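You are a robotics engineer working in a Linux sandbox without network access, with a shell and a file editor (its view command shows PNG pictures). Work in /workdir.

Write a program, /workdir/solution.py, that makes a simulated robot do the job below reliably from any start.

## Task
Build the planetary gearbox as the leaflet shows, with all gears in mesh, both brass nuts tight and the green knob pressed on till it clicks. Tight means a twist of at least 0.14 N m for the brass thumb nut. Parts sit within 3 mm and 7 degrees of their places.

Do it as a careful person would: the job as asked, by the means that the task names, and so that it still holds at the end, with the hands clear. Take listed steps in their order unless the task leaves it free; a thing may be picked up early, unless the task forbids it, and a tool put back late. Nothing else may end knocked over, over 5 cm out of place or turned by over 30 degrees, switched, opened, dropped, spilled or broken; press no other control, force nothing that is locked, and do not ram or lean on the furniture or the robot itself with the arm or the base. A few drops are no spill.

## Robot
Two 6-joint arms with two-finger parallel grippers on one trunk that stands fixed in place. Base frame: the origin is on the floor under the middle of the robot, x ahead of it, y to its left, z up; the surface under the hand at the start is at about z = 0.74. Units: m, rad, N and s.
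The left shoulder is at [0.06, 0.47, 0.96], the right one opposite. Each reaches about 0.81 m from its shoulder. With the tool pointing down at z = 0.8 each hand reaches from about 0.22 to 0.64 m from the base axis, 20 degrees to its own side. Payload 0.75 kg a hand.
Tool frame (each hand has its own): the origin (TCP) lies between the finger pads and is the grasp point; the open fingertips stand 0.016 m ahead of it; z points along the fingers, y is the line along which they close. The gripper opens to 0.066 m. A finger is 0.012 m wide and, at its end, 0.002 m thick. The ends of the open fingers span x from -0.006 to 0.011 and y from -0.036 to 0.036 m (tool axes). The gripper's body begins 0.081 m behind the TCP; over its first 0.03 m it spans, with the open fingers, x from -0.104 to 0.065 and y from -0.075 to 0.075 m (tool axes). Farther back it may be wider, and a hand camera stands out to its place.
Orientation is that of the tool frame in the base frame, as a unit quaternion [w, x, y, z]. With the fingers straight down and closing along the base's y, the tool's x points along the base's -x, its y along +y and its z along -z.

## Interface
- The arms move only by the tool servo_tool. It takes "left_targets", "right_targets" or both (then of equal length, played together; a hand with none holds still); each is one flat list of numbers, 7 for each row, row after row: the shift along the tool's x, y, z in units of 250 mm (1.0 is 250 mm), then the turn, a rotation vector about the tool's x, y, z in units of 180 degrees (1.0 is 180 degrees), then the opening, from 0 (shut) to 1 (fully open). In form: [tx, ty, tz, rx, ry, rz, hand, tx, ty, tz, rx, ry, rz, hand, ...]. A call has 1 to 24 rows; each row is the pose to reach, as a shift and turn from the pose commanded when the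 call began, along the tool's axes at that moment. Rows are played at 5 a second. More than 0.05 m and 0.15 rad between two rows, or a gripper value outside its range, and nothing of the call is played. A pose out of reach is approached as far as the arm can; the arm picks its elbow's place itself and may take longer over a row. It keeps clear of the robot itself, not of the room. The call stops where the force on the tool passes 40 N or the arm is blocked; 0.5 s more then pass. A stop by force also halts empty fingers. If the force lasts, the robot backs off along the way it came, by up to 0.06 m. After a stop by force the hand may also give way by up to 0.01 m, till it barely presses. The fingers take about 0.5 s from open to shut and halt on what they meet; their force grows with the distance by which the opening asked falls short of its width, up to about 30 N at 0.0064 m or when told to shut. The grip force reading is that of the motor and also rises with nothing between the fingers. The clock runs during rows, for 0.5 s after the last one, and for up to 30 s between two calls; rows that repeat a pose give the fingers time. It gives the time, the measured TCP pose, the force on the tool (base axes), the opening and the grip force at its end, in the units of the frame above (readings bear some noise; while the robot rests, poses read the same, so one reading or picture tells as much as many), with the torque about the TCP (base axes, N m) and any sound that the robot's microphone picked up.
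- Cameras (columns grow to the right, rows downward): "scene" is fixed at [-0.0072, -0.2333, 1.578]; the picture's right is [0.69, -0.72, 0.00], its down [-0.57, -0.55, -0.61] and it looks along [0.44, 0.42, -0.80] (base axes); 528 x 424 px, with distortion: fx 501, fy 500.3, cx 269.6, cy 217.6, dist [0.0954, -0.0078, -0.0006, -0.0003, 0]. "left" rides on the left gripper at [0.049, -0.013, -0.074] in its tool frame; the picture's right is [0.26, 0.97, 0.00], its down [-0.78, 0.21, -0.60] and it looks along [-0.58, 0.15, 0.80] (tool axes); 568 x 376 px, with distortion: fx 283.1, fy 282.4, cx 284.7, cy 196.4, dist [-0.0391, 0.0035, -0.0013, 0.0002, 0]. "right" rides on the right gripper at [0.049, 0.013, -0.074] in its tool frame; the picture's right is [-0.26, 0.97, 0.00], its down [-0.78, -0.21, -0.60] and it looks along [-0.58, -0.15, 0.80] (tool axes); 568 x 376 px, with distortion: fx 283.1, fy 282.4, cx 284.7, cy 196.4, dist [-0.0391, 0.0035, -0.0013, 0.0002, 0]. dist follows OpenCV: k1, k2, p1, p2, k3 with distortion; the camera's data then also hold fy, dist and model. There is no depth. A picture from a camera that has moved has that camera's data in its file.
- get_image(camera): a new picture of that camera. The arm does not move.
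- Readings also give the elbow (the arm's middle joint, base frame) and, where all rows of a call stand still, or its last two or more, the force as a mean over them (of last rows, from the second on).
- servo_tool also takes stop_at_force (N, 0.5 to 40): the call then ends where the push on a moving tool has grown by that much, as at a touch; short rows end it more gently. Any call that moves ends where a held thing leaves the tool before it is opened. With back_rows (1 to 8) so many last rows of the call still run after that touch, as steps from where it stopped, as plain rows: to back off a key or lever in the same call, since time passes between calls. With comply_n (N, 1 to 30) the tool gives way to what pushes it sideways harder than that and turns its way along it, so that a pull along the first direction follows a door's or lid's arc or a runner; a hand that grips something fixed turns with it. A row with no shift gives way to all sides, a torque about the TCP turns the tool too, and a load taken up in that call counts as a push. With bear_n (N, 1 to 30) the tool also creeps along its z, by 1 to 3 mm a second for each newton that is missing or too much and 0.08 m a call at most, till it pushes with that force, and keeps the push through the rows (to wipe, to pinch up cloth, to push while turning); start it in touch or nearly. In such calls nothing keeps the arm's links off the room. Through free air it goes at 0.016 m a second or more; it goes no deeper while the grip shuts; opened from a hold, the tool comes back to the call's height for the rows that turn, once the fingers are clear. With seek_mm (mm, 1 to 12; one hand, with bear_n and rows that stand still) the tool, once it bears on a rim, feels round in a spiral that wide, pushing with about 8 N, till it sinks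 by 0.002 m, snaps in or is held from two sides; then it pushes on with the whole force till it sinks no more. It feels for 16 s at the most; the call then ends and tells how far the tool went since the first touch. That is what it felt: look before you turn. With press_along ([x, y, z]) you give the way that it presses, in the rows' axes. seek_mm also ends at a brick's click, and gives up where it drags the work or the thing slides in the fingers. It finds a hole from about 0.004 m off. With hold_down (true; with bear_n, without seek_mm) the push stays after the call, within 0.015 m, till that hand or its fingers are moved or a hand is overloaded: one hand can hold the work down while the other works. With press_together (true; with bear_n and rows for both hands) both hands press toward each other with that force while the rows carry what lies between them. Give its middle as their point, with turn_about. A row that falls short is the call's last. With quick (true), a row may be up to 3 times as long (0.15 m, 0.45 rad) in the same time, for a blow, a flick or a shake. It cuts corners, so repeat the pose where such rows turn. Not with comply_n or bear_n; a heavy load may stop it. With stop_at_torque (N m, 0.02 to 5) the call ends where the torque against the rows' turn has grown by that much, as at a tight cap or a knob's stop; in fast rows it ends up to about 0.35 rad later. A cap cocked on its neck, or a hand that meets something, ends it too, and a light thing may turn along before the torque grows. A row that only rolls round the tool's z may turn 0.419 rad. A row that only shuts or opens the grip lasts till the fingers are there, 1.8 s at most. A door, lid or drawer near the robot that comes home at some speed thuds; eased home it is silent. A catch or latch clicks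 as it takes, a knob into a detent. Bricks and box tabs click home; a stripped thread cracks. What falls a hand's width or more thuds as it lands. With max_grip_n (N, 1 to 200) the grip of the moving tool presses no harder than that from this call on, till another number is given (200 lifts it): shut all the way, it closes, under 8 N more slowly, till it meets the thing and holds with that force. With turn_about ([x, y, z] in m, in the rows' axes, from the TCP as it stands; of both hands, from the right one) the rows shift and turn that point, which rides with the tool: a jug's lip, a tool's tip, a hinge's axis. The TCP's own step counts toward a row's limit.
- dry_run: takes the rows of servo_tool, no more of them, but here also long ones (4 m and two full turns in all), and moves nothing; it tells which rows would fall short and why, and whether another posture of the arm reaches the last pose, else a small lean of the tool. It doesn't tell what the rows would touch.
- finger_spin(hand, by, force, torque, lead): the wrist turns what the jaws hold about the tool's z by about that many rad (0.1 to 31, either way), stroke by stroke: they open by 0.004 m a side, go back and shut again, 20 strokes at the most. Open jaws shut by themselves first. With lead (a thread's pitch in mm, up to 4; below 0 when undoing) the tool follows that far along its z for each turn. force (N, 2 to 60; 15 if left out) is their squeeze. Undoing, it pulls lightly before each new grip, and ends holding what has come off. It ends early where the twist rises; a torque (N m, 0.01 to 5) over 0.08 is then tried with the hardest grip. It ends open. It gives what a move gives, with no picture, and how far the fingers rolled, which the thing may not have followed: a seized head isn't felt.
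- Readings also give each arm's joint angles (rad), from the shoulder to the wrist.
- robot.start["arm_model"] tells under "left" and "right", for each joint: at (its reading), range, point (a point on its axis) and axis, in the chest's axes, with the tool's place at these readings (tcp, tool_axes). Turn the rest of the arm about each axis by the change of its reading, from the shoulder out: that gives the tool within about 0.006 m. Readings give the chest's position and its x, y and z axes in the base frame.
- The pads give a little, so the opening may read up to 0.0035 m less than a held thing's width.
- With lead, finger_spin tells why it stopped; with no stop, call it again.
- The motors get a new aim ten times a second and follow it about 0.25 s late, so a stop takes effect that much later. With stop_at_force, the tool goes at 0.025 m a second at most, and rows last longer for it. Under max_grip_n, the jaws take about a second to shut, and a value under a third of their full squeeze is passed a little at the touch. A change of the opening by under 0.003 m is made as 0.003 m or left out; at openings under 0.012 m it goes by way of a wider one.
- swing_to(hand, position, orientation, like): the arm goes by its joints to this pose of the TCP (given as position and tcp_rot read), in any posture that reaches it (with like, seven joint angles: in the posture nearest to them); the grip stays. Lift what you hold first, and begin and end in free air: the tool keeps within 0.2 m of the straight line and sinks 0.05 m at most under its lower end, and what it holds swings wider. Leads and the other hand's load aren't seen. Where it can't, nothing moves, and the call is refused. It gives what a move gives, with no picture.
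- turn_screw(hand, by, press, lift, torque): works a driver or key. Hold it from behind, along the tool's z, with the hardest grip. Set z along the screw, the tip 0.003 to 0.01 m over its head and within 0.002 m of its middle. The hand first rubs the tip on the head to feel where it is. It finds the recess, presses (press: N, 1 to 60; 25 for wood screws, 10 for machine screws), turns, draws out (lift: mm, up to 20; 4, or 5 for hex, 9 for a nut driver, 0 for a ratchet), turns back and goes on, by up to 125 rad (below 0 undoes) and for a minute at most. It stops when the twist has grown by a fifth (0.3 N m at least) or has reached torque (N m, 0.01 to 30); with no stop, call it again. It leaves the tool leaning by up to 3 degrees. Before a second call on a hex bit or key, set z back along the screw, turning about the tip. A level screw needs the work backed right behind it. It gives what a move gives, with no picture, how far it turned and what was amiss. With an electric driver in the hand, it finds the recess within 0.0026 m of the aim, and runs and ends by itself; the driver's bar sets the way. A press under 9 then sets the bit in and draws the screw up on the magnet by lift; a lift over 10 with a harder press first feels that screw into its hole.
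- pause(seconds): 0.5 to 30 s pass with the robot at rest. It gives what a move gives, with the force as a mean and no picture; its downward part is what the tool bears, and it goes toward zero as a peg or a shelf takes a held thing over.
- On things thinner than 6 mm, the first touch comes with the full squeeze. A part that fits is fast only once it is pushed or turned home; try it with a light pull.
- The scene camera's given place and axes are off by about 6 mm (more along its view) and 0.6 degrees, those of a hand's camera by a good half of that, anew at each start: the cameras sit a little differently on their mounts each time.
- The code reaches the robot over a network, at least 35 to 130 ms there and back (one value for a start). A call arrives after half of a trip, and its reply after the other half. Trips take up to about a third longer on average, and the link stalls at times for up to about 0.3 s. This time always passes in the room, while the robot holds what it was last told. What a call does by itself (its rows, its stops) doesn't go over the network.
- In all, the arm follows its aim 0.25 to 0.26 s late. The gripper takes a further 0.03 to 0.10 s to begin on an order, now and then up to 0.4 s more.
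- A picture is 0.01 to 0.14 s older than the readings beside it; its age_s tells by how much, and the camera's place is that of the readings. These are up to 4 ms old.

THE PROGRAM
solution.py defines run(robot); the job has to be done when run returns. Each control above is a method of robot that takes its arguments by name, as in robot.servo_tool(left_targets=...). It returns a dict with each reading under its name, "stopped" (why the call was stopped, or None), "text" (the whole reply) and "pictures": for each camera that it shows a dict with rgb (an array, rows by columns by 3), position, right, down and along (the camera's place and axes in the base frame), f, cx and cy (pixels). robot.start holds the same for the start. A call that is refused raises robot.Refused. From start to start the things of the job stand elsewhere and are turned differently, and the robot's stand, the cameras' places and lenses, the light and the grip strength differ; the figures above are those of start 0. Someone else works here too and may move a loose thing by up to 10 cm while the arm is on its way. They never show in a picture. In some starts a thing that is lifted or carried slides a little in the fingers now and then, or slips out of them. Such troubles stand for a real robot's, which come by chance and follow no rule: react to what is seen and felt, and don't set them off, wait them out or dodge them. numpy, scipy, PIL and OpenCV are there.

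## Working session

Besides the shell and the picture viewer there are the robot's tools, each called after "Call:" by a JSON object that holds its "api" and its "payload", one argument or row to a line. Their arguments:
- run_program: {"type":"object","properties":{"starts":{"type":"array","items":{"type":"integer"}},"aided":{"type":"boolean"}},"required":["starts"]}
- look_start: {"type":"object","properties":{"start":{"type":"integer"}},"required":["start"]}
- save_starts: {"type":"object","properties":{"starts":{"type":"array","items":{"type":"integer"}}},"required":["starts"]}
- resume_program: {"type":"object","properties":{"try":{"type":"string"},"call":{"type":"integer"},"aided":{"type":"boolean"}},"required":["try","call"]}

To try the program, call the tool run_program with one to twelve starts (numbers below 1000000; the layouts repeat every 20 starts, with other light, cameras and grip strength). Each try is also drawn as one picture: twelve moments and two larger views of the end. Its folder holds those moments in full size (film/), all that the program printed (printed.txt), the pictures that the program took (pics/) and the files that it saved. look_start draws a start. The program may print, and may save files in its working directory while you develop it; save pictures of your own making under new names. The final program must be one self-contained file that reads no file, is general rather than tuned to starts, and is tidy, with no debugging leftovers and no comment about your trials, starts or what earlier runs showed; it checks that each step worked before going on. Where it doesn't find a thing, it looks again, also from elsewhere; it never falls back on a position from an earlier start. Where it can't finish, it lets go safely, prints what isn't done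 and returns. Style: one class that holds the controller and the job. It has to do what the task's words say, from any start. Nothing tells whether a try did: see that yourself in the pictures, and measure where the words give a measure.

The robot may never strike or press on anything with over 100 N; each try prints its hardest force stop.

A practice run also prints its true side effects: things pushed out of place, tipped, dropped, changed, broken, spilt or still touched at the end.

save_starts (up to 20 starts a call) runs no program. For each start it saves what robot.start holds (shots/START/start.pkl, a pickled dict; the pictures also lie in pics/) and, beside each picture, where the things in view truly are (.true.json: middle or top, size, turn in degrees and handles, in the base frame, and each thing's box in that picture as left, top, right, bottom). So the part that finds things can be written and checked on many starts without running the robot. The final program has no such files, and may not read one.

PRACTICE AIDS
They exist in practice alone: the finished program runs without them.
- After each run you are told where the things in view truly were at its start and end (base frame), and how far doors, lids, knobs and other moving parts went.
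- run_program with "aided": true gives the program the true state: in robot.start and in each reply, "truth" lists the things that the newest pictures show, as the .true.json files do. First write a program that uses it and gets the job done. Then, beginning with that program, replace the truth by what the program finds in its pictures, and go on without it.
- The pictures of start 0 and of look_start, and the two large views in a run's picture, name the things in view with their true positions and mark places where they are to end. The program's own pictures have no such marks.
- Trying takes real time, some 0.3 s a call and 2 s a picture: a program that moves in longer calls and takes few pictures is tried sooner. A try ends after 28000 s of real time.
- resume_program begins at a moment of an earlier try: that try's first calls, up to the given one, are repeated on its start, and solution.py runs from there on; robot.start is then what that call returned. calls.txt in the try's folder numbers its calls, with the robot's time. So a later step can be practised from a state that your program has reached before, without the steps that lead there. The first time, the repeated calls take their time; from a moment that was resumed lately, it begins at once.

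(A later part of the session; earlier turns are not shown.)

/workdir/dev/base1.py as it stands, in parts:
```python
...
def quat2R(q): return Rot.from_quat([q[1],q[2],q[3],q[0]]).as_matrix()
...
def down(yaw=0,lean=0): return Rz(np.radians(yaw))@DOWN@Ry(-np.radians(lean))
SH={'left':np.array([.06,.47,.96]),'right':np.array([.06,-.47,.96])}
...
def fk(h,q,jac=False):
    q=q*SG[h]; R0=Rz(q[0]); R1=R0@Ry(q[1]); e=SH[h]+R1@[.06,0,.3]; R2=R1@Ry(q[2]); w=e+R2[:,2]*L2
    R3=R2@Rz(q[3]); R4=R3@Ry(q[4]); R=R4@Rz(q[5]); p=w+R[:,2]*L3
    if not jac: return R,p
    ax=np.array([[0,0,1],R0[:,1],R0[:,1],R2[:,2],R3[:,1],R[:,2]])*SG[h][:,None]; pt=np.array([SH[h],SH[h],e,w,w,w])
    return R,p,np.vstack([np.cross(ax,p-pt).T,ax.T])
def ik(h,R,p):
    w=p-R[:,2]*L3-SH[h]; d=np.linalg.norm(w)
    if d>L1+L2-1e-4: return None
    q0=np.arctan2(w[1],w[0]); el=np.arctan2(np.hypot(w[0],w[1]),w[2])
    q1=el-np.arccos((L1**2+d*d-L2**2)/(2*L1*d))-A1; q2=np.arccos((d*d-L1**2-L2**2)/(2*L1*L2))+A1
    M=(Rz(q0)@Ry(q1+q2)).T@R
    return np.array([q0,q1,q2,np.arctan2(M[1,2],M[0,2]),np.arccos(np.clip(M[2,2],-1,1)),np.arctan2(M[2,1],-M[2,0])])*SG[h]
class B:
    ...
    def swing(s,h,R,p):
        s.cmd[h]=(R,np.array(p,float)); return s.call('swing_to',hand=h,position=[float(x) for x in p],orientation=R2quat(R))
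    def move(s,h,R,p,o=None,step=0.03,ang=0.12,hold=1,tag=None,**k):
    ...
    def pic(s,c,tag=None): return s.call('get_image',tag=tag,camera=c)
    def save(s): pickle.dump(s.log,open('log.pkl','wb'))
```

Call:
{"api": "run_program", "payload": {
  "starts": [7,27,46]
}}

```text
start 7: the program ran to its end; ended at 282 s after 239 calls; force stops 0; side effects: none; picture: runs/004_start7/film.png
truly, at the start (base frame, m): black ball bearing middle [0.535, 0.215, 0.756], turned -90.0 degrees; teal planet carrier middle [0.468, 0.399, 0.752], turned -138.0 degrees; steel planet axle middle [0.434, 0.071, 0.745], turned 142.0 degrees; orange planet gear middle [0.545, -0.05, 0.759], turned -90.0 degrees; steel planet axle middle [0.461, 0.279, 0.764], turned -37.0 degrees; orange planet gear middle [0.55, -0.161, 0.759], turned 156.0 degrees; steel planet axle middle [0.534, 0.173, 0.764], turned -5.0 degrees; orange planet gear middle [0.49, -0.114, 0.759], turned 42.0 degrees; grey ring gear middle [0.649, 0.236, 0.759], turned 11.0 degrees; yellow sun gear middle [0.598, -0.29, 0.763], turned 154.0 degrees; white gearbox cover middle [0.669, -0.147, 0.758], turned -58.0 degrees; brass thumb nut middle [0.459, -0.038, 0.758], turned -10.0 degrees; brass thumb nut middle [0.441, -0.076, 0.749], turned 91.0 degrees; green drive knob middle [0.473, -0.188, 0.759], turned -2.0 degrees; black gearbox housing middle [0.58, 0.07, 0.779], turned -90.0 degrees; gearbox kit board middle [0.58, 0.07, 0.75], turned -90.0 degrees
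truly, at the end (base frame, m): black ball bearing middle [0.535, 0.215, 0.756], turned -90.0 degrees; teal planet carrier middle [0.468, 0.399, 0.752], turned -138.0 degrees; steel planet axle middle [0.434, 0.071, 0.745], turned 142.0 degrees; orange planet gear middle [0.545, -0.05, 0.759], turned -90.0 degrees; steel planet axle middle [0.461, 0.279, 0.764], turned -37.0 degrees; orange planet gear middle [0.55, -0.161, 0.759], turned 156.0 degrees; steel planet axle middle [0.534, 0.173, 0.764], turned -5.0 degrees; orange planet gear middle [0.49, -0.114, 0.759], turned 42.0 degrees; grey ring gear middle [0.649, 0.236, 0.759], turned 11.0 degrees; yellow sun gear middle [0.598, -0.29, 0.763], turned 154.0 degrees; white gearbox cover middle [0.669, -0.147, 0.758], turned -58.0 degrees; brass thumb nut middle [0.459, -0.038, 0.758], turned -10.0 degrees; brass thumb nut middle [0.441, -0.076, 0.749], turned 91.0 degrees; green drive knob middle [0.473, -0.188, 0.759], turned -2.0 degrees; black gearbox housing middle [0.58, 0.07, 0.779], turned -90.0 degrees; gearbox kit board middle [0.58, 0.07, 0.75], turned -90.0 degrees

start 27: the program ran to its end; ended at 280 s after 239 calls; force stops 0; side effects: none; picture: runs/004_start27/film.png
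truly, at the start (base frame, m): black ball bearing middle [0.535, 0.215, 0.756], turned -90.0 degrees; teal planet carrier middle [0.468, 0.399, 0.752], turned -138.0 degrees; steel planet axle middle [0.434, 0.071, 0.745], turned 142.0 degrees; orange planet gear middle [0.545, -0.05, 0.759], turned -90.0 degrees; steel planet axle middle [0.461, 0.279, 0.764], turned -37.0 degrees; orange planet gear middle [0.55, -0.161, 0.759], turned 156.0 degrees; steel planet axle middle [0.534, 0.173, 0.764], turned -5.0 degrees; orange planet gear middle [0.49, -0.114, 0.759], turned 42.0 degrees; grey ring gear middle [0.649, 0.236, 0.759], turned 11.0 degrees; yellow sun gear middle [0.598, -0.29, 0.763], turned 154.0 degrees; white gearbox cover middle [0.669, -0.147, 0.758], turned -58.0 degrees; brass thumb nut middle [0.459, -0.038, 0.758], turned -10.0 degrees; brass thumb nut middle [0.441, -0.076, 0.749], turned 91.0 degrees; green drive knob middle [0.473, -0.188, 0.759], turned -2.0 degrees; black gearbox housing middle [0.58, 0.07, 0.779], turned -90.0 degrees; gearbox kit board middle [0.58, 0.07, 0.75], turned -90.0 degrees
truly, at the end (base frame, m): black ball bearing middle [0.535, 0.215, 0.756], turned -90.0 degrees; teal planet carrier middle [0.468, 0.399, 0.752], turned -138.0 degrees; steel planet axle middle [0.434, 0.071, 0.745], turned 142.0 degrees; orange planet gear middle [0.545, -0.05, 0.759], turned -90.0 degrees; steel planet axle middle [0.461, 0.279, 0.764], turned -37.0 degrees; orange planet gear middle [0.55, -0.161, 0.759], turned 156.0 degrees; steel planet axle middle [0.534, 0.173, 0.764], turned -5.0 degrees; orange planet gear middle [0.49, -0.114, 0.759], turned 42.0 degrees; grey ring gear middle [0.649, 0.236, 0.759], turned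 11.0 degrees; yellow sun gear middle [0.598, -0.29, 0.763], turned 154.0 degrees; white gearbox cover middle [0.669, -0.147, 0.758], turned -58.0 degrees; brass thumb nut middle [0.459, -0.038, 0.758], turned -10.0 degrees; brass thumb nut middle [0.441, -0.076, 0.749], turned 91.0 degrees; green drive knob middle [0.473, -0.188, 0.759], turned -2.0 degrees; black gearbox housing middle [0.58, 0.07, 0.779], turned -90.0 degrees; gearbox kit board middle [0.58, 0.07, 0.75], turned -90.0 degrees

start 46: the program ran to its end; ended at 280 s after 239 calls; force stops 0; side effects: none; picture: runs/004_start46/film.png
truly, at the start (base frame, m): black ball bearing middle [0.596, 0.426, 0.756], turned 56.0 degrees; teal planet carrier middle [0.454, 0.246, 0.76], turned -174.0 degrees; steel planet axle middle [0.405, 0.375, 0.745], turned 87.0 degrees; orange planet gear middle [0.537, 0.01, 0.759], turned -169.0 degrees; steel planet axle middle [0.563, 0.226, 0.764], turned -117.0 degrees; orange planet gear middle [0.545, -0.055, 0.759], turned -90.0 degrees; steel planet axle middle [0.439, 0.084, 0.752], turned 101.0 degrees; orange planet gear middle [0.525, -0.129, 0.759], turned -126.0 degrees; grey ring gear middle [0.642, 0.315, 0.759], turned -90.0 degrees; yellow sun gear middle [0.473, -0.191, 0.775], turned -82.0 degrees; white gearbox cover middle [0.642, -0.075, 0.758], turned -90.0 degrees; brass thumb nut middle [0.477, 0.004, 0.758], turned 83.0 degrees; brass thumb nut middle [0.436, -0.143, 0.746], turned 87.0 degrees; green drive knob middle [0.433, -0.086, 0.753], turned -123.0 degrees; black gearbox housing middle [0.58, 0.12, 0.779], turned -90.0 degrees; gearbox kit board middle [0.58, 0.12, 0.75], turned -90.0 degrees
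truly, at the end (base frame, m): black ball bearing middle [0.596, 0.426, 0.756], turned 56.0 degrees; teal planet carrier middle [0.454, 0.246, 0.76], turned -174.0 degrees; steel planet axle middle [0.405, 0.375, 0.745], turned 87.0 degrees; orange planet gear middle [0.537, 0.01, 0.759], turned -169.0 degrees; steel planet axle middle [0.563, 0.226, 0.764], turned -117.0 degrees; orange planet gear middle [0.545, -0.055, 0.759], turned -90.0 degrees; steel planet axle middle [0.439, 0.084, 0.752], turned 101.0 degrees; orange planet gear middle [0.525, -0.129, 0.759], turned -126.0 degrees; grey ring gear middle [0.642, 0.315, 0.759], turned -90.0 degrees; white gearbox cover middle [0.642, -0.075, 0.758], turned -90.0 degrees; brass thumb nut middle [0.477, 0.004, 0.758], turned 83.0 degrees; brass thumb nut middle [0.436, -0.143, 0.746], turned 87.0 degrees; green drive knob middle [0.433, -0.086, 0.753], turned -123.0 degrees; black gearbox housing middle [0.58, 0.12, 0.779], turned -90.0 degrees; gearbox kit board middle [0.58, 0.12, 0.75], turned -90.0 degrees; blue cloth middle [0.764, 0.565, 0.763], its own corners [[0.687, 0.588, 0.741], [0.694, 0.476, 0.747], [0.841, 0.599, 0.741], [0.748, 0.626, 0.758]], 21% lying open
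```

```bash
cd /workdir; ls runs
```

```text
002_start4
003_start16
004_start27
004_start46
004_start7
```

```bash
cd /workdir; ls -la --time-style=full-iso runs/004*/log.pkl; head -20 runs/004_start7/printed.txt; cat > dev/an1.py <<'E'
import sys; sys.path.insert(0,'dev')
from base1 import *
np.set_printoptions(linewidth=200,suppress=True,precision=2)
L=pickle.load(open(sys.argv[1]+'/log.pkl','rb'))
h='left'
print(L[1]['r']['text'])
for i,e in enumerate(L[1:int(sys.argv[2])]):
    r=e['last']; R=quat2R(r[h+'_tcp_rot']); p=np.array(r[h+'_position']); q=np.array(r[h+'_joint angles'])[[0,1,3,4,5,6]]
    Rc,pc=e['cmd'][h]; qc=ik(h,Rc,pc); qm=ik(h,R,p); Rf,pf,J=fk(h,q,True)
    tau=J.T@np.r_[r[h+'_contact_force'],r[h+'_wrist_torque']]
    print(i,e['tag'],'c',(pc-[.45,.2,.9])*1000,'m',(p-[.45,.2,.9])*1000,'dq',((qc-qm)*1000).round(0),'tau',tau.round(1),'fk',((pf-p)*1000).round(1))
E
python3 dev/an1.py runs/004_start7 100 | cut -c1-170
```

```text
-rw-r--r-- 1 agent agent 643729 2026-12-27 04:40:49.450204205 +0000 runs/004_start27/log.pkl
-rw-r--r-- 1 agent agent 643933 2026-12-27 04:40:49.386204203 +0000 runs/004_start46/log.pkl
-rw-r--r-- 1 agent agent 644736 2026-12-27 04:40:50.222204238 +0000 runs/004_start7/log.pkl
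time_s: 2.7
left_position: [0.4481, 0.1988, 0.899]
left_tcp_rot: [-0.003, 0.256, 0.967, 0.002]
left_contact_force: [2.9, -3.0, 5.2]
left_wrist_torque: [0.08, 0.31, 0.05]
left_width: 0.066
left_grasp_force: 0.1
left_joint angles: [0.609, 0.483, 0.0, 1.426, 0.0, 1.243, 0.094]
left_elbow: [0.2169, 0.36, 1.1982]
right_position: [0.3308, -0.2986, 0.9911]
right_tcp_rot: [-0.011, 0.002, 1.0, -0.007]
right_contact_force: [9.3, 7.0, -0.9]
right_wrist_torque: [0.24, -0.24, -0.09]
right_width: 0.066
right_grasp_force: 0.0
right_joint angles: [0.564, -0.08, 0.0, 1.897, 0.0, 1.353, 0.567]
right_elbow: [0.0901, -0.451, 1.264]
chest position: [-0.0002, -0.0001, 0.9598]
chest axes: [[1.0, 0.0, 0.0], [0.0, 1.0, 0.0], [0.0, 0.0, 1.0]]
0 None c [0. 0. 0.] m [-1.9 -1.2 -1. ] dq [ -5.  -3.   1.   2.  -5. -12.] tau [ 0.3 -2.4 -2.4  0.3 -0.5  0. ] fk [ 0.2  0.4 -0.7]
1 p c [0. 0. 0.] m [-1.3 -0.8 -2.1] dq [-4. -5.  2.  4. -4. -1.] tau [ 0.2 -2.6 -1.9  0.2 -0.1  0.1] fk [ 0.4 -0.1 -0.6]
2 p c [0. 0. 0.] m [-1.7 -0.2 -2.8] dq [-4. -5. -1.  3. -3. -2.] tau [ 0.2 -2.  -1.2  0.2  0.2  0.1] fk [ 0.3 -0.3 -0.4]
3 ax0 c [2. 0. 0.] m [-1.5  0.2 -4.1] dq [ -5.  -2. -10.   2.   1.  -1.] tau [ 0.5 -0.2  2.   0.3  1.7  0. ] fk [ 0.8 -0.1 -0.1]
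4 ax0 c [4. 0. 0.] m [-0.8  0.8 -6.3] dq [ -6.  -3. -17.   3.   4.  -4.] tau [0.8 1.6 5.5 0.5 3.3 0.1] fk [ 0.5 -0.4 -0.6]
5 ax0 c [6. 0. 0.] m [ 1.2  0.9 -6.3] dq [ -5.  -3. -17.   3.   4.  -4.] tau [0.3 1.7 5.5 0.2 3.2 0. ] fk [ 0.  -0.4 -0.5]
6 ax0 c [8. 0. 0.] m [ 3.   1.1 -6.2] dq [ -5.  -2. -19.   3.   5.  -3.] tau [0.4 1.4 5.6 0.3 3.5 0. ] fk [0.9 0.1 0. ]
7 ax0 c [10.  0.  0.] m [ 5.2  1.  -5.7] dq [ -5.  -0. -20.   2.   7.  -2.] tau [0.5 2.3 6.3 0.3 3.6 0.1] fk [ 0.  -0.1 -0.6]
8 ax0 c [12.  0.  0.] m [ 7.8  0.4 -6.3] dq [ -5.  -4. -16.   2.   6.  -3.] tau [0.6 1.3 5.5 0.3 3.4 0. ] fk [-0.  -0.1 -0.9]
9 ax0 c [14.  0.  0.] m [ 9.6  0.6 -6. ] dq [ -5.  -4. -14.   3.   3.  -4.] tau [0.8 2.1 6.2 0.4 3.7 0.1] fk [-0.2 -0.2 -1.1]
10 ax0 c [16.  0.  0.] m [11.4  0.6 -6.4] dq [ -5.  -4. -16.   3.   4.  -4.] tau [0.2 2.2 6.3 0.1 3.7 0. ] fk [ 0.6 -0.2 -0. ]
11 ax0 c [14.  0.  0.] m [11.6  0.6 -6.3] dq [ -3. -10.  -5.   3.  -1.  -1.] tau [0.5 0.4 2.6 0.3 1.7 0.1] fk [ 0.3 -0.2 -1.1]
12 ax0 c [12.  0.  0.] m [11.5  0.6 -6.5] dq [ -1. -15.   3.   3.  -4.   1.] tau [-0.6 -2.4 -2.9 -0.2 -1.  -0. ] fk [ 0.4 -0.2 -0.9]
13 ax0 c [10.  0.  0.] m [  9.1   1.9 -10.3] dq [  1. -22.   1.   2.  -3.   3.] tau [-0.3 -1.6 -3.8 -0.1 -2.  -0. ] fk [ 0.5  0.1 -1. ]
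14 ax0 c [8. 0. 0.] m [  6.9   1.3 -11.9] dq [ -0. -27.   4.   3.  -5.   1.] tau [-0.3 -1.4 -4.  -0.1 -2.2 -0. ] fk [-0.2 -0.3 -1.1]
15 ax0 c [6. 0. 0.] m [  4.7   1.8 -14.9] dq [  0. -32.   2.   4.  -3.   1.] tau [ 0.3 -1.4 -5.1  0.1 -3.  -0. ] fk [0.8 0.  0.1]
16 ax0 c [4. 0. 0.] m [  1.6   3.  -18.4] dq [  1. -37.  -3.   3.  -1.   3.] tau [-0.5 -1.  -5.7 -0.2 -3.7 -0. ] fk [ 0.7 -0.1 -0.3]
17 ax0 c [2. 0. 0.] m [  0.3   3.  -19.4] dq [  2. -42.   2.   4.  -4.   3.] tau [-0.7 -0.5 -5.6 -0.3 -3.8 -0. ] fk [ 0.4 -0.7 -0.1]
18 ax0 c [0. 0. 0.] m [ -1.5   2.7 -20. ] dq [  1. -44.   3.   4.  -3.   3.] tau [-0.2 -0.8 -5.9 -0.1 -3.9 -0.1] fk [ 0.2 -0.2 -0.6]
19 ax0 c [-2.  0.  0.] m [ -3.4   2.6 -19.8] dq [  1. -44.   4.   4.  -3.   5.] tau [ 0.  -0.8 -5.9  0.1 -3.9 -0. ] fk [ 0.2  0.1 -0.4]
20 ax0 c [-4.  0.  0.] m [ -6.    3.1 -19.5] dq [  2. -41.  -0.   4.  -2.   5.] tau [-0.2 -0.9 -6.  -0.  -4.  -0. ] fk [ 0.3 -0.5 -0.7]
21 ax0 c [-6.  0.  0.] m [ -7.5   3.2 -19.2] dq [  2. -42.   2.   4.  -3.   6.] tau [-0.5 -0.  -5.4 -0.2 -3.8 -0. ] fk [ 0.5 -0.8 -0. ]
22 ax0 c [-8.  0.  0.] m [ -9.6   2.8 -19.5] dq [  1. -42.   0.   4.  -0.   3.] tau [-0.2 -0.3 -5.3 -0.1 -3.7  0. ] fk [ 0.6 -0.1 -0.4]
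23 ax0 c [-10.   0.   0.] m [-12.    3.  -19.9] dq [  1. -42.  -1.   3.  -1.   5.] tau [-0.7 -1.  -5.9 -0.2 -3.7  0. ] fk [ 0.2 -0.  -0.9]
24 ax0 c [-12.   0.   0.] m [-13.4   2.5 -19.3] dq [  1. -44.   4.   3.  -4.   3.] tau [-0.1 -0.6 -5.6 -0.  -3.7 -0. ] fk [ 0.8 -0.1  0.2]
25 ax0 c [-14.   0.   0.] m [-15.8   2.7 -19.2] dq [  1. -41.  -0.   4.  -0.   2.] tau [-1.  -0.7 -5.8 -0.4 -3.8 -0. ] fk [ 0.1  0.2 -0.9]
26 ax0 c [-16.   0.   0.] m [-17.9   2.7 -19.2] dq [  1. -41.  -1.   4.   0.   2.] tau [-0.6 -0.5 -5.6 -0.2 -3.7 -0. ] fk [ 0.1 -0.6 -0.5]
27 ax0 c [-14.   0.   0.] m [-18.    2.7 -19.1] dq [ -2. -36. -10.   4.   3.  -0.] tau [ 0.2  1.2 -1.   0.1 -1.3 -0. ] fk [ 0.1 -0.5  0.1]
28 ax0 c [-12.   0.   0.] m [-17.5   2.5 -18.3] dq [ -4. -31. -14.   4.   4.  -3.] tau [0.4 3.4 3.6 0.2 0.9 0. ] fk [-0.3 -0.3 -0.4]
29 ax0 c [-10.   0.   0.] m [-15.3   1.8 -15.8] dq [ -5. -25. -15.   4.   4.  -4.] tau [0.2 2.9 3.9 0.2 1.3 0. ] fk [-0.3 -0.1 -0.5]
30 ax0 c [-8.  0.  0.] m [-13.1   1.6 -13.3] dq [ -4. -20. -15.   2.   4.  -2.] tau [0.6 2.2 4.1 0.3 1.8 0. ] fk [ 0.1 -0.6 -0.3]
31 ax0 c [-6.  0.  0.] m [-10.7   0.8 -10.7] dq [ -6. -15. -13.   4.   3.  -3.] tau [-0.1  2.1  4.8  0.   2.4  0.1] fk [ 0.1  0.2 -0.4]
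32 ax0 c [-4.  0.  0.] m [-8.3  1.2 -8.4] dq [ -5. -10. -14.   3.   3.  -1.] tau [0.6 1.8 5.2 0.3 2.9 0. ] fk [ 0.6  0.  -0.2]
33 ax0 c [-2.  0.  0.] m [-6.2  0.7 -6.4] dq [ -5.  -4. -16.   4.   6.  -4.] tau [0.6 1.8 5.9 0.3 3.4 0. ] fk [ 0.7 -0.4  0.3]
34 ax0 c [0. 0. 0.] m [-4.2  1.2 -6.5] dq [ -5.  -5. -15.   5.   3.  -4.] tau [0.2 1.7 5.6 0.1 3.2 0. ] fk [ 0.2 -0.9  0. ]
35 ax1 c [0. 2. 0.] m [-3.1  2.4 -6.5] dq [ -5.  -8. -10.   4.   4.  -3.] tau [0.3 0.5 2.6 0.2 1.7 0. ] fk [ 0.4 -0.1  0. ]
36 ax1 c [0. 4. 0.] m [-2.3  3.8 -6.7] dq [ -5. -13.  -2.   5.  -1.  -4.] tau [ 0.5 -1.  -0.6  0.2  0.1  0. ] fk [ 0.2 -0.8  0.2]
37 ax1 c [0. 6. 0.] m [-1.9  4.8 -6.9] dq [ -6. -16.   2.   5.  -3.  -5.] tau [-0.  -2.4 -3.5  0.  -1.3  0. ] fk [ 0.5  0.  -0.2]
38 ax1 c [0. 8. 0.] m [-2.4  6.7 -8.8] dq [ -7. -20.   1.   4.  -2.  -3.] tau [ 0.2 -1.9 -4.1  0.1 -2.   0. ] fk [ 0.9 -0.1  0.3]
39 ax1 c [ 0. 10.  0.] m [ -2.    9.8 -10.5] dq [ -5. -22.  -0.   5.  -0.  -2.] tau [ 0.3 -1.5 -3.9  0.2 -2.   0. ] fk [ 0.6 -0.5  0.1]
40 ax1 c [ 0. 12.  0.] m [ -2.2  11.6 -11.8] dq [ -5. -26.   2.   4.  -2.  -2.] tau [ 0.7 -1.5 -4.4  0.3 -2.4  0.1] fk [ 0.3  0.3 -0.2]
41 ax1 c [ 0. 14.  0.] m [ -2.4  14.1 -13.5] dq [ -4. -29.   1.   3.  -2.  -0.] tau [ 0.5 -0.8 -4.2  0.3 -2.6  0. ] fk [ 0.5 -0.5  0.1]
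42 ax1 c [ 0. 16.  0.] m [ -3.1  16.  -15.2] dq [ -5. -33.   0.   4.  -2.  -2.] tau [ 0.2 -1.2 -5.2  0.1 -3.1  0. ] fk [ 0.2 -0.6 -0.1]
43 ax1 c [ 0. 14.  0.] m [ -3.1  16.1 -15.2] dq [ -1. -29.  -6.   4.   0.   2.] tau [-0.1  0.  -2.2 -0.  -1.5 -0. ] fk [ 0.2  0.4 -0.7]
44 ax1 c [ 0. 12.  0.] m [ -3.1  16.  -15. ] dq [  2. -26. -11.   4.   2.   6.] tau [-0.2  2.1  2.5 -0.1  0.9 -0. ] fk [ 0.2 -0.6 -0.3]
45 ax1 c [ 0. 10.  0.] m [ -3.7  13.9 -14.4] dq [  1. -22. -15.   4.   4.   4.] tau [-0.3  3.2  4.6 -0.1  1.8 -0. ] fk [ 0.6 -0.  -0.4]
46 ax1 c [0. 8. 0.] m [ -2.9  11.3 -12.1] dq [  1. -18. -13.   4.   4.   4.] tau [-0.4  2.   4.6 -0.1  2.3 -0. ] fk [ 0.8 -0.3 -0.2]
47 ax1 c [0. 6. 0.] m [ -2.3   9.7 -10.3] dq [  3. -14. -14.   3.   5.   4.] tau [-0.3  1.9  4.9 -0.1  2.6 -0. ] fk [ 0.2 -0.4 -0.7]
48 ax1 c [0. 4. 0.] m [-2.   7.1 -7.9] dq [  2. -12.  -9.   4.   0.   5.] tau [-0.5  2.1  5.5 -0.2  2.9 -0. ] fk [ 0.1 -0.2 -0.5]
49 ax1 c [0. 2. 0.] m [-2.   5.8 -6.8] dq [  4.  -8. -10.   2.  -1.   8.] tau [-0.2  1.9  5.6 -0.2  3.1 -0. ] fk [ 0.3 -0.4 -0.2]
50 ax1 c [0. 0. 0.] m [-2.3  3.7 -5.9] dq [  3.  -5. -12.   2.  -0.   7.] tau [-0.5  1.8  5.7 -0.3  3.3 -0.1] fk [ 0.6 -0.  -0.7]
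51 ax1 c [ 0. -2.  0.] m [-2.1  1.9 -6.1] dq [  3.  -5. -14.   3.   3.   7.] tau [-0.4  1.5  5.5 -0.2  3.3 -0. ] fk [ 0.  -0.3 -1. ]
52 ax1 c [ 0. -4.  0.] m [-2.  -0.3 -6.4] dq [  3.  -6. -13.   3.   3.   6.] tau [-0.6  1.5  5.9 -0.4  3.6 -0.1] fk [ 0.1  0.1 -1.1]
53 ax1 c [ 0. -6.  0.] m [-1.9 -2.5 -6.8] dq [  3.  -8. -11.   2.   1.   7.] tau [ 0.   1.6  5.2 -0.1  3.  -0.1] fk [ 0.  -0.  -1.1]
54 ax1 c [ 0. -8.  0.] m [-1.9 -4.4 -6.4] dq [  3.  -7. -11.   2.   0.   7.] tau [-0.2  1.6  5.6 -0.2  3.3 -0. ] fk [ 0.7 -0.4 -0.9]
55 ax1 c [  0. -10.   0.] m [-1.8 -6.6 -7. ] dq [  3.  -8. -11.   2.   1.   7.] tau [-0.4  1.5  4.8 -0.3  2.8 -0.1] fk [ 0.2 -0.3 -0.3]
56 ax1 c [  0. -12.   0.] m [-1.8 -8.5 -6.5] dq [  3.  -6. -12.   3.   3.   4.] tau [ 0.   1.6  5.8 -0.1  3.6 -0. ] fk [ 0.1 -0.  -0.1]
57 ax1 c [  0. -14.   0.] m [ -2.5 -10.6  -6.6] dq [  2.  -5. -15.   3.   4.   3.] tau [-0.4  1.5  5.8 -0.2  3.6 -0. ] fk [ 0.3  0.1 -0.6]
58 ax1 c [  0. -16.   0.] m [ -1.9 -13.   -6.9] dq [  2.  -7. -12.   3.   3.   3.] tau [-0.3  2.1  6.1 -0.2  3.6 -0. ] fk [-0.1 -0.6 -0.3]
59 ax1 c [  0. -14.   0.] m [ -1.8 -13.1  -6.8] dq [ -2. -12.  -4.   3.  -0.  -0.] tau [-0.  -0.1  2.3 -0.1  1.8 -0. ] fk [-0.2 -0.5 -0.4]
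60 ax1 c [  0. -12.   0.] m [ -1.6 -12.7  -6.9] dq [ -4. -16.   2.   3.  -2.  -0.] tau [ 0.2 -1.3 -1.6  0.  -0.6  0. ] fk [ 0.1 -0.1 -0.8]
61 ax1 c [  0. -10.   0.] m [-1.8 -9.5 -9.2] dq [ -2. -19.  -0.   0.  -2.   1.] tau [ 0.2 -2.1 -4.   0.  -1.9 -0. ] fk [ 0.3 -0.3 -0.5]
62 ax1 c [ 0. -8.  0.] m [-1.6 -8.6 -9.6] dq [ -3. -22.   4.   1.  -3.   1.] tau [ 0.  -1.8 -4.1 -0.  -2.1  0. ] fk [ 0.1 -0.  -0.9]
63 ax1 c [ 0. -6.  0.] m [ -2.3  -5.4 -13. ] dq [ -2. -28.   1.   2.  -4.  -0.] tau [ 0.3 -1.1 -4.3  0.1 -2.5  0. ] fk [ 0.4 -0.  -0.3]
64 ax1 c [ 0. -4.  0.] m [ -2.   -3.3 -13.6] dq [ -3. -30.   2.   4.  -3.   1.] tau [ 0.3 -1.3 -4.5  0.  -2.6 -0. ] fk [ 0.2  0.1 -0.3]
65 ax1 c [ 0. -2.  0.] m [ -2.   -1.1 -14.7] dq [ -2. -33.   4.   2.  -5.   0.] tau [-0.1 -1.  -4.8 -0.1 -3.   0. ] fk [ 0.8 -0.7 -0.1]
66 ax1 c [0. 0. 0.] m [ -3.    0.3 -17. ] dq [ -4. -38.   3.   3.  -4.  -3.] tau [ 0.4 -1.  -5.5  0.1 -3.5  0. ] fk [ 0.7 -0.2 -0.3]
67 ax2 c [0. 0. 2.] m [ -3.    0.6 -16.9] dq [ -3. -40.   1.   2.  -2.  -2.] tau [ 0.2  1.1 -1.6  0.  -2.   0. ] fk [-0.1  0.  -0.9]
68 ax2 c [0. 0. 4.] m [ -3.5   1.5 -16.4] dq [ -2. -40.  -5.   2.   2.   2.] tau [ 0.2  2.4 -0.3 -0.  -1.6  0. ] fk [ 0.1  0.5 -1.3]
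69 ax2 c [0. 0. 6.] m [ -3.7   2.1 -16.2] dq [ -2. -43.  -6.   2.   2.   2.] tau [-0.   2.5  0.1 -0.  -1.3 -0. ] fk [ 0.3 -0.1 -0. ]
70 ax2 c [0. 0. 8.] m [ -4.5   2.8 -15.4] dq [ -1. -44. -10.   1.   2.   3.] tau [ 0.3  3.3  1.3  0.1 -0.8 -0. ] fk [ 0.3 -0.2 -0.8]
71 ax2 c [ 0.  0. 10.] m [ -4.8   3.  -14.2] dq [ -1. -45. -11.   2.   2.   1.] tau [ 0.4  3.6  2.2  0.1 -0.2 -0. ] fk [ 0.4 -0.3 -0.4]
72 ax2 c [ 0.  0. 12.] m [ -5.1   3.4 -12.2] dq [ -1. -43. -14.   2.   3.   1.] tau [-0.3  4.   2.6 -0.2 -0.1 -0. ] fk [-0.  -0.2 -0.7]
73 ax2 c [ 0.  0. 14.] m [-4.8  3.2 -9.8] dq [ -1. -43. -12.   2.   2.   1.] tau [ 0.   3.4  2.1 -0.  -0.2  0. ] fk [ 0.1 -0.3 -0.5]
74 ax2 c [ 0.  0. 16.] m [-4.9  3.3 -8.2] dq [ -1. -43. -14.   2.   3.   1.] tau [ 0.1  4.   2.5  0.  -0.2  0. ] fk [-0.1 -0.2  0.1]
75 ax2 c [ 0.  0. 14.] m [-4.7  3.  -7.5] dq [ -1. -41.  -8.   0.  -4.   4.] tau [-0.   1.6 -1.  -0.1 -1.3 -0. ] fk [ 0.2 -0.2 -0. ]
76 ax2 c [ 0.  0. 12.] m [-4.1  2.8 -7.4] dq [ -1. -38.  -5.   2.  -6.   3.] tau [ 0.2  1.  -1.5  0.  -1.4  0. ] fk [ 0.3  0.  -0.1]
77 ax2 c [ 0.  0. 10.] m [-3.3  2.  -7.2] dq [ -1. -35.  -2.   2.  -6.   1.] tau [ 0.2  0.1 -3.1  0.  -2.2 -0. ] fk [ 0.4  0.2 -0.4]
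78 ax2 c [0. 0. 8.] m [-1.9  1.2 -7.2] dq [ -1. -34.   3.   2.  -6.   1.] tau [-0.2 -0.5 -3.8 -0.1 -2.5  0. ] fk [ 0.4  0.  -0.5]
79 ax2 c [0. 0. 6.] m [-1.4  0.9 -7.7] dq [ -1. -31.   4.   1.  -5.   4.] tau [ 0.2 -1.5 -4.6  0.1 -2.6 -0. ] fk [ 0.1  0.2 -0.4]
80 ax2 c [0. 0. 4.] m [-1.7  1.  -8.9] dq [ -1. -28.   2.   2.  -4.   1.] tau [-0.1 -1.5 -4.6 -0.1 -2.5 -0. ] fk [ 0.4  0.1 -0.3]
81 ax2 c [0. 0. 2.] m [-1.5  0.8 -9.4] dq [ -1. -26.   3.   1.  -5.   2.] tau [-0.2 -1.6 -4.2 -0.1 -2.2  0. ] fk [ 0.5  0.1 -0.4]
82 ax2 c [0. 0. 0.] m [ -1.8   1.2 -10.6] dq [ -1. -22.   0.   1.  -4.   1.] tau [ 0.3 -1.6 -3.5  0.1 -1.7  0. ] fk [ 0.3  0.  -0.6]
83 ax2 c [ 0.  0. -2.] m [ -1.3   0.9 -10.7] dq [ -1. -21.   4.   2.  -7.   1.] tau [-0.2 -1.1 -2.5 -0.1 -1.2 -0. ] fk [ 0.5 -0.2 -0.5]
84 ax2 c [ 0.  0. -4.] m [ -0.9   0.5 -11.5] dq [ -1. -18.   4.   2.  -6.   1.] tau [-0.3 -1.9 -3.4 -0.1 -1.5  0. ] fk [ 0.5 -0.  -0.6]
85 ax2 c [ 0.  0. -6.] m [ -1.7   1.  -13.5] dq [ -1. -16.  -1.   2.  -4.   1.] tau [ 0.6 -2.1 -3.7  0.3 -1.6  0. ] fk [ 0.7 -0.1 -0.5]
86 ax2 c [ 0.  0. -8.] m [ -1.2   0.6 -13.8] dq [ -1. -14.   3.   0.  -6.   2.] tau [-0.2 -2.1 -2.9 -0.1 -1.1  0. ] fk [ 0.5  0.1 -0.8]
87 ax2 c [  0.   0. -10.] m [ -0.6   0.3 -14.7] dq [ -0. -12.   3.  -0.  -4.   2.] tau [ 0.  -2.2 -2.5 -0.  -0.7  0. ] fk [ 0.2  0.2 -0.5]
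88 ax2 c [  0.   0. -12.] m [ -0.9   0.7 -16.2] dq [  0. -10.   1.  -0.  -4.   3.] tau [ 0.1 -2.1 -2.4 -0.  -0.7  0. ] fk [ 0.6 -0.3  0.2]
89 ax2 c [  0.   0. -14.] m [ -1.    0.8 -17.6] dq [ 0. -7. -0.  0. -3.  2.] tau [ 0.1 -2.8 -2.7 -0.  -0.5 -0. ] fk [ 0.2 -0.1 -0.6]
90 ax2 c [  0.   0. -16.] m [ -0.9   0.7 -18.3] dq [-0. -5.  0.  1. -4.  1.] tau [ 0.5 -2.5 -2.5  0.2 -0.5  0. ] fk [ 0.2 -0.  -0.7]
91 ax2 c [  0.   0. -14.] m [ -1.    0.9 -18.6] dq [-0. -7. -4.  1.  3.  2.] tau [-0.1 -1.4 -0.6 -0.1  0.  -0. ] fk [ 0.3 -0.2 -0.4]
92 ax2 c [  0.   0. -12.] m [ -1.6   1.5 -18.7] dq [ -0. -10.  -7.   2.   4.   2.] tau [ 0.4 -0.4  0.1  0.2  0.   0. ] fk [ 0.1 -0.2 -0.3]
93 ax2 c [  0.   0. -10.] m [ -2.9   2.2 -18.6] dq [ -0. -13.  -9.   1.   0.   2.] tau [0.3 1.1 3.2 0.1 1.7 0. ] fk [ 0.5 -0.4 -0.4]
94 ax2 c [ 0.  0. -8.] m [ -3.6   2.5 -18.4] dq [ -1. -16. -11.   1.   1.   1.] tau [-0.1  2.5  5.3 -0.1  2.6  0.1] fk [ 0.6 -0.2  0. ]
95 ax2 c [ 0.  0. -6.] m [ -3.1   2.4 -17.3] dq [ -0. -18. -10.   1.   2.   2.] tau [0.2 2.5 5.  0.1 2.5 0. ] fk [ 0.4 -0.3 -0.2]
96 ax2 c [ 0.  0. -4.] m [ -3.6   2.8 -17. ] dq [ -0. -21. -11.   2.   2.   1.] tau [ 0.1  2.   3.9 -0.   1.8 -0. ] fk [-0.1 -0.  -0.5]
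97 ax2 c [ 0.  0. -2.] m [ -3.7   2.8 -16.1] dq [ -0. -23. -11.   1.   2.   2.] tau [-0.2  2.   4.  -0.1  1.9  0. ] fk [ 0.1 -0.1 -0. ]
98 ax2 c [0. 0. 0.] m [ -4.    3.1 -15. ] dq [ -0. -26. -11.   2.  -1.   1.] tau [-0.2  2.6  3.4 -0.   1.2  0. ] fk [-0.2  0.  -0.5]
```

```bash
cd /workdir; cat > dev/plot.py <<'E'
import numpy as np,cv2
COL=[(200,0,0),(0,0,220),(0,150,0),(150,0,150),(0,150,200),(0,0,0)]
def plot(series,title='',w=520,h=300,line=False):
    im=np.full((h,w,3),255,np.uint8)
    X=np.concatenate([np.asarray(s[0],float) for s in series]);Y=np.concatenate([np.asarray(s[1],float) for s in series])
    x0,x1,y0,y1=X.min(),X.max()+1e-9,Y.min(),Y.max()+1e-9
    f=lambda x,y:(int(50+(x-x0)/(x1-x0)*(w-60)),int(h-25-(y-y0)/(y1-y0)*(h-45)))
    for t in np.linspace(0,1,5):
        y=y0+t*(y1-y0);x=x0+t*(x1-x0)
        cv2.line(im,f(x0,y),f(x1,y),(220,220,220));cv2.putText(im,'%.3g'%y,(2,f(x0,y)[1]+4),0,.38,(0,0,0))
        cv2.line(im,f(x,y0),f(x,y1),(220,220,220));cv2.putText(im,'%.4g'%x,(f(x,y0)[0]-22,h-8),0,.38,(0,0,0))
    for k,s in enumerate(series):
        P=[f(a,b) for a,b in zip(s[0],s[1])]
        for p in P: cv2.circle(im,p,2,COL[k%6],-1)
        if line: cv2.polylines(im,[np.array(P)],False,COL[k%6])
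    cv2.putText(im,title,(60,14),0,.45,(0,0,0)); return im
def grid(ims,n,path=None):
    h=max(i.shape[0] for i in ims);w=max(i.shape[1] for i in ims)
    ims=[cv2.copyMakeBorder(i,0,h-i.shape[0],0,w-i.shape[1],0) for i in ims]
    ims=ims+[np.zeros_like(ims[0])]*(-len(ims)%n)
    g=np.vstack([np.hstack(ims[i:i+n]) for i in range(0,len(ims),n)])
    if path: cv2.imwrite(path,g)
    return g
E
cat > dev/an2.py <<'E'
import sys; sys.path.insert(0,'dev')
from base1 import *; from plot import *
np.set_printoptions(linewidth=200,suppress=True,precision=2)
h='left'; ims=[]
D=[]
for run in ('004_start7','004_start27','004_start46'):
    L=pickle.load(open('runs/'+run+'/log.pkl','rb'))
    Q=np.array([np.array(e['last'][h+'_joint angles'])[[0,1,3,4,5,6]] for e in L[1:]]); C=np.array([ik(h,*e['cmd'][h]) for e in L[1:]])
    D.append((Q,C))
Q,C=D[0]
print(np.unique(Q[:99,0]*1000));print(np.unique(Q[:99,1]*1000))
for j in range(6):
    ims.append(plot([(C[3:99,j]*1000,Q[3:99,j]*1000) for Q,C in D[:2]],'q vs c %d'%j,line=True))
for j in range(6):
    S=[]
    for Q,C in D:
        i=np.arange(199,len(Q)); S.append((np.clip(Q[i,j]-Q[i-1,j],-.2,.2),(C-Q)[i,j]*1000))
    ims.append(plot(S,'c-q vs step %d'%j))
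grid(ims,3,'v/a.png')
E
python3 dev/an2.py
```

```text
[581. 583. 585. 586. 588. 590. 592. 593. 595. 597. 599. 600. 602. 604. 606. 607. 609. 611. 613. 614. 616. 618. 620. 621. 623. 625. 627. 630. 632.]
[478. 480. 483. 485. 487. 489. 490. 494. 496. 499. 501. 503. 504. 506. 508. 510. 511. 513. 515. 517. 518. 522. 524. 527. 529.]
```

View /workdir/v/a.png

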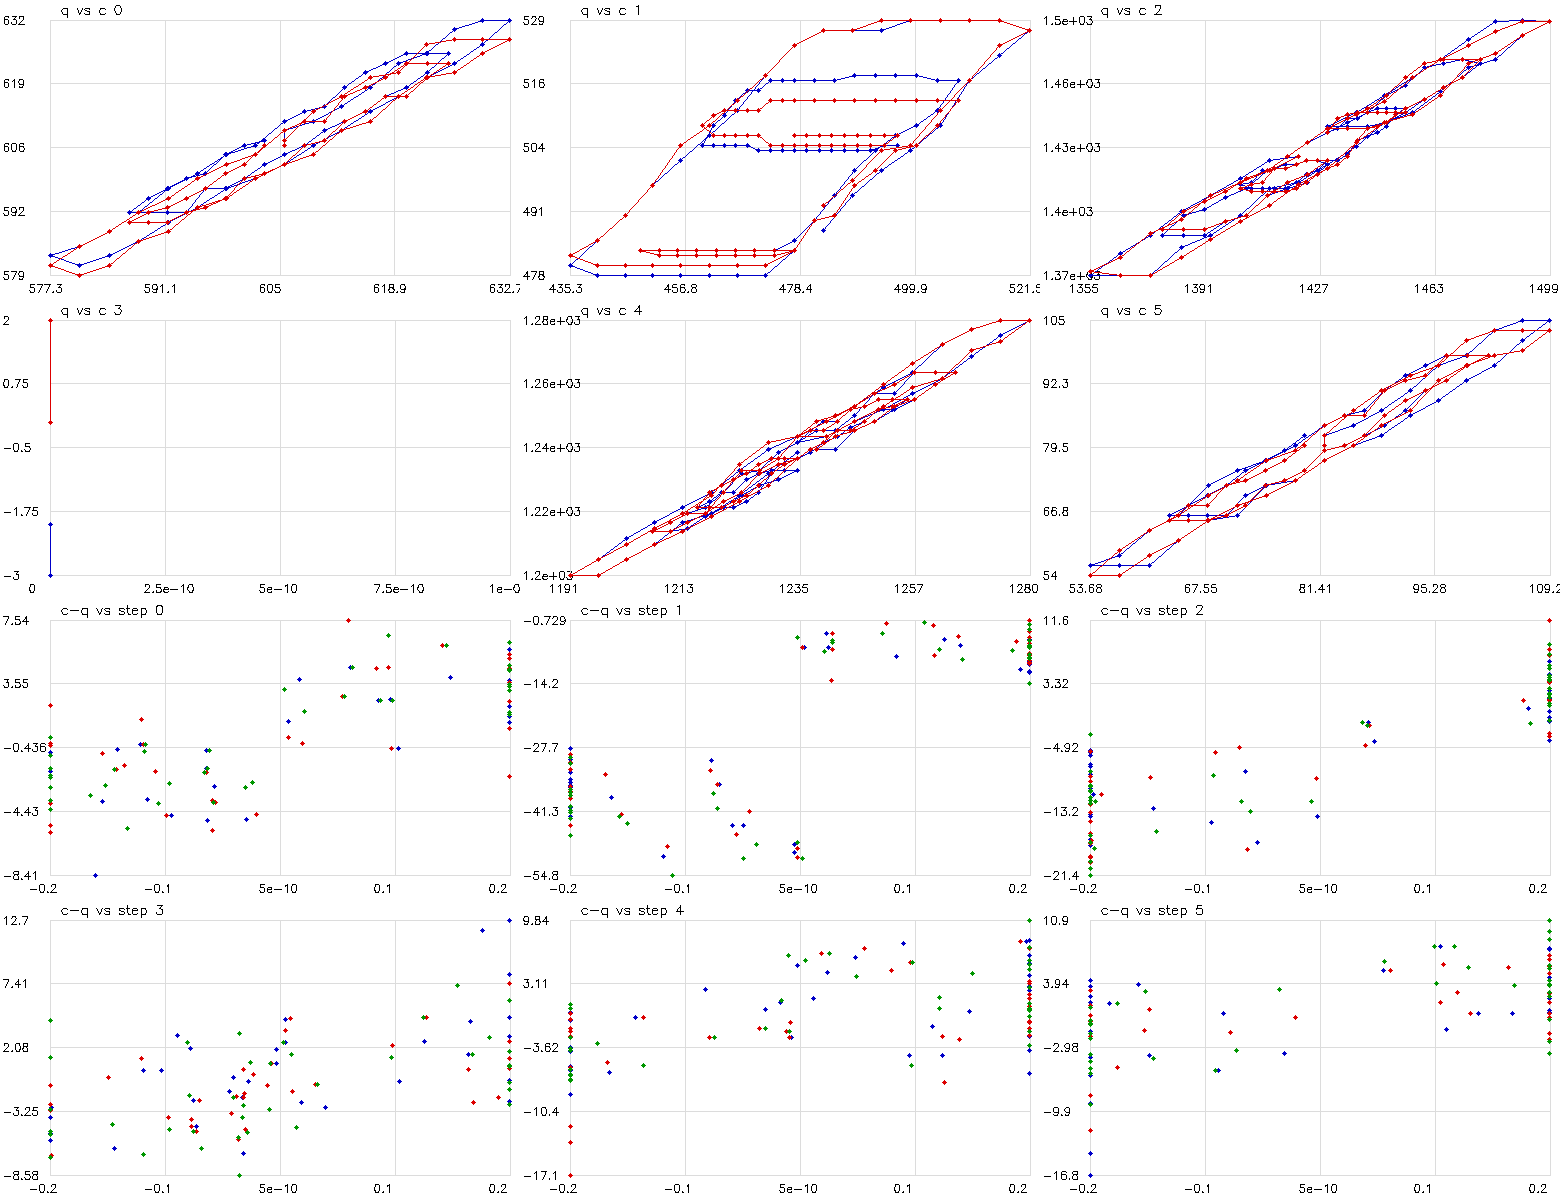

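```bash
cd /workdir; df -h . | tail -1; cat dev/base1.py > solution.py; cat >> solution.py <<'E'
def head(h,p): return np.degrees(np.arctan2(p[1]-SH[h][1],p[0]-SH[h][0]))
def look(b,h,p,dy=0,lean=0,tag=None):
    p=np.array(p,float)
    for l in range(lean,41,2):
        R=down(head(h,p)+dy,l); q=ik(h,R,p)
        if q is not None and q[2]>0.45:
            if b.move(h,R,p,hold=4) is None: return
            b.pic(h,tag); return True
def run(robot):
    b=B(robot); T=robot.start['truth']
    H=np.array([t for t in T if 'housing' in t['name']][0]['centre'])
    b.swing('right',down(30),[0.3,-0.35,1.0]); b.swing('left',down(-30),[0.3,0.35,1.0]); b.pic('scene','scene')
    for h,sg in (('left',1),('right',-1)):
        for dx,dy,z in ((-.1,.25,.98),(-.15,.12,.98),(-.1,0,.98),(-.02,.2,.92),(-.1,.1,.92)):
            look(b,h,[H[0]+dx,H[1]+sg*dy,z],tag='survey')
        if np.linalg.norm((H-SH[h])[:2])<0.69:
            for z,dy,l in ((.9,0,0),(.86,0,-20),(.835,0,-30),(.83,0,0),(.83,45,0),(.83,-45,0),(.83,0,25),(.85,90,0),(.85,-90,0)):
                look(b,h,[H[0],H[1],z],dy,l,tag='housing')
            look(b,h,[H[0],H[1],.9])
        first=True
        for t in sorted(T,key=lambda t:t['centre'][1]):
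            c=np.array(t['centre'])
            if 'board' in t['name'] or 'housing' in t['name'] or 'leaf' in t['name'] or sg*(c[1]-H[1])<0: continue
            if np.linalg.norm((c-SH[h])[:2])>0.68: continue
            look(b,h,[c[0],c[1],.87],tag='far '+t['name'])
            d=(c-SH[h])*[1,1,0]; d/=np.linalg.norm(d)
            if np.linalg.norm(c[:2]-H[:2])>.15:
                look(b,h,c*[1,1,0]+[0,0,max(.8,t['foot_top_z'][1]+.02)]-d*.02,tag='near '+t['name'])
                if first:
                    for o in (.75,.5,.3,.15,0,1): b.move(h,*b.cmd[h],o=o,hold=5); b.pic(h,'fingers')
                    first=False
                b.move(h,b.cmd[h][0],b.cmd[h][1]*[1,1,0]+[0,0,.87])
        b.move(h,b.cmd[h][0],b.cmd[h][1]*[1,1,0]+[0,0,.95])
        b.move(h,down(-30*sg),[0.3,0.35*sg,1.0])
    b.save()
E
```

```text
/dev/vda        252G  1.5G   80G   2% /
```

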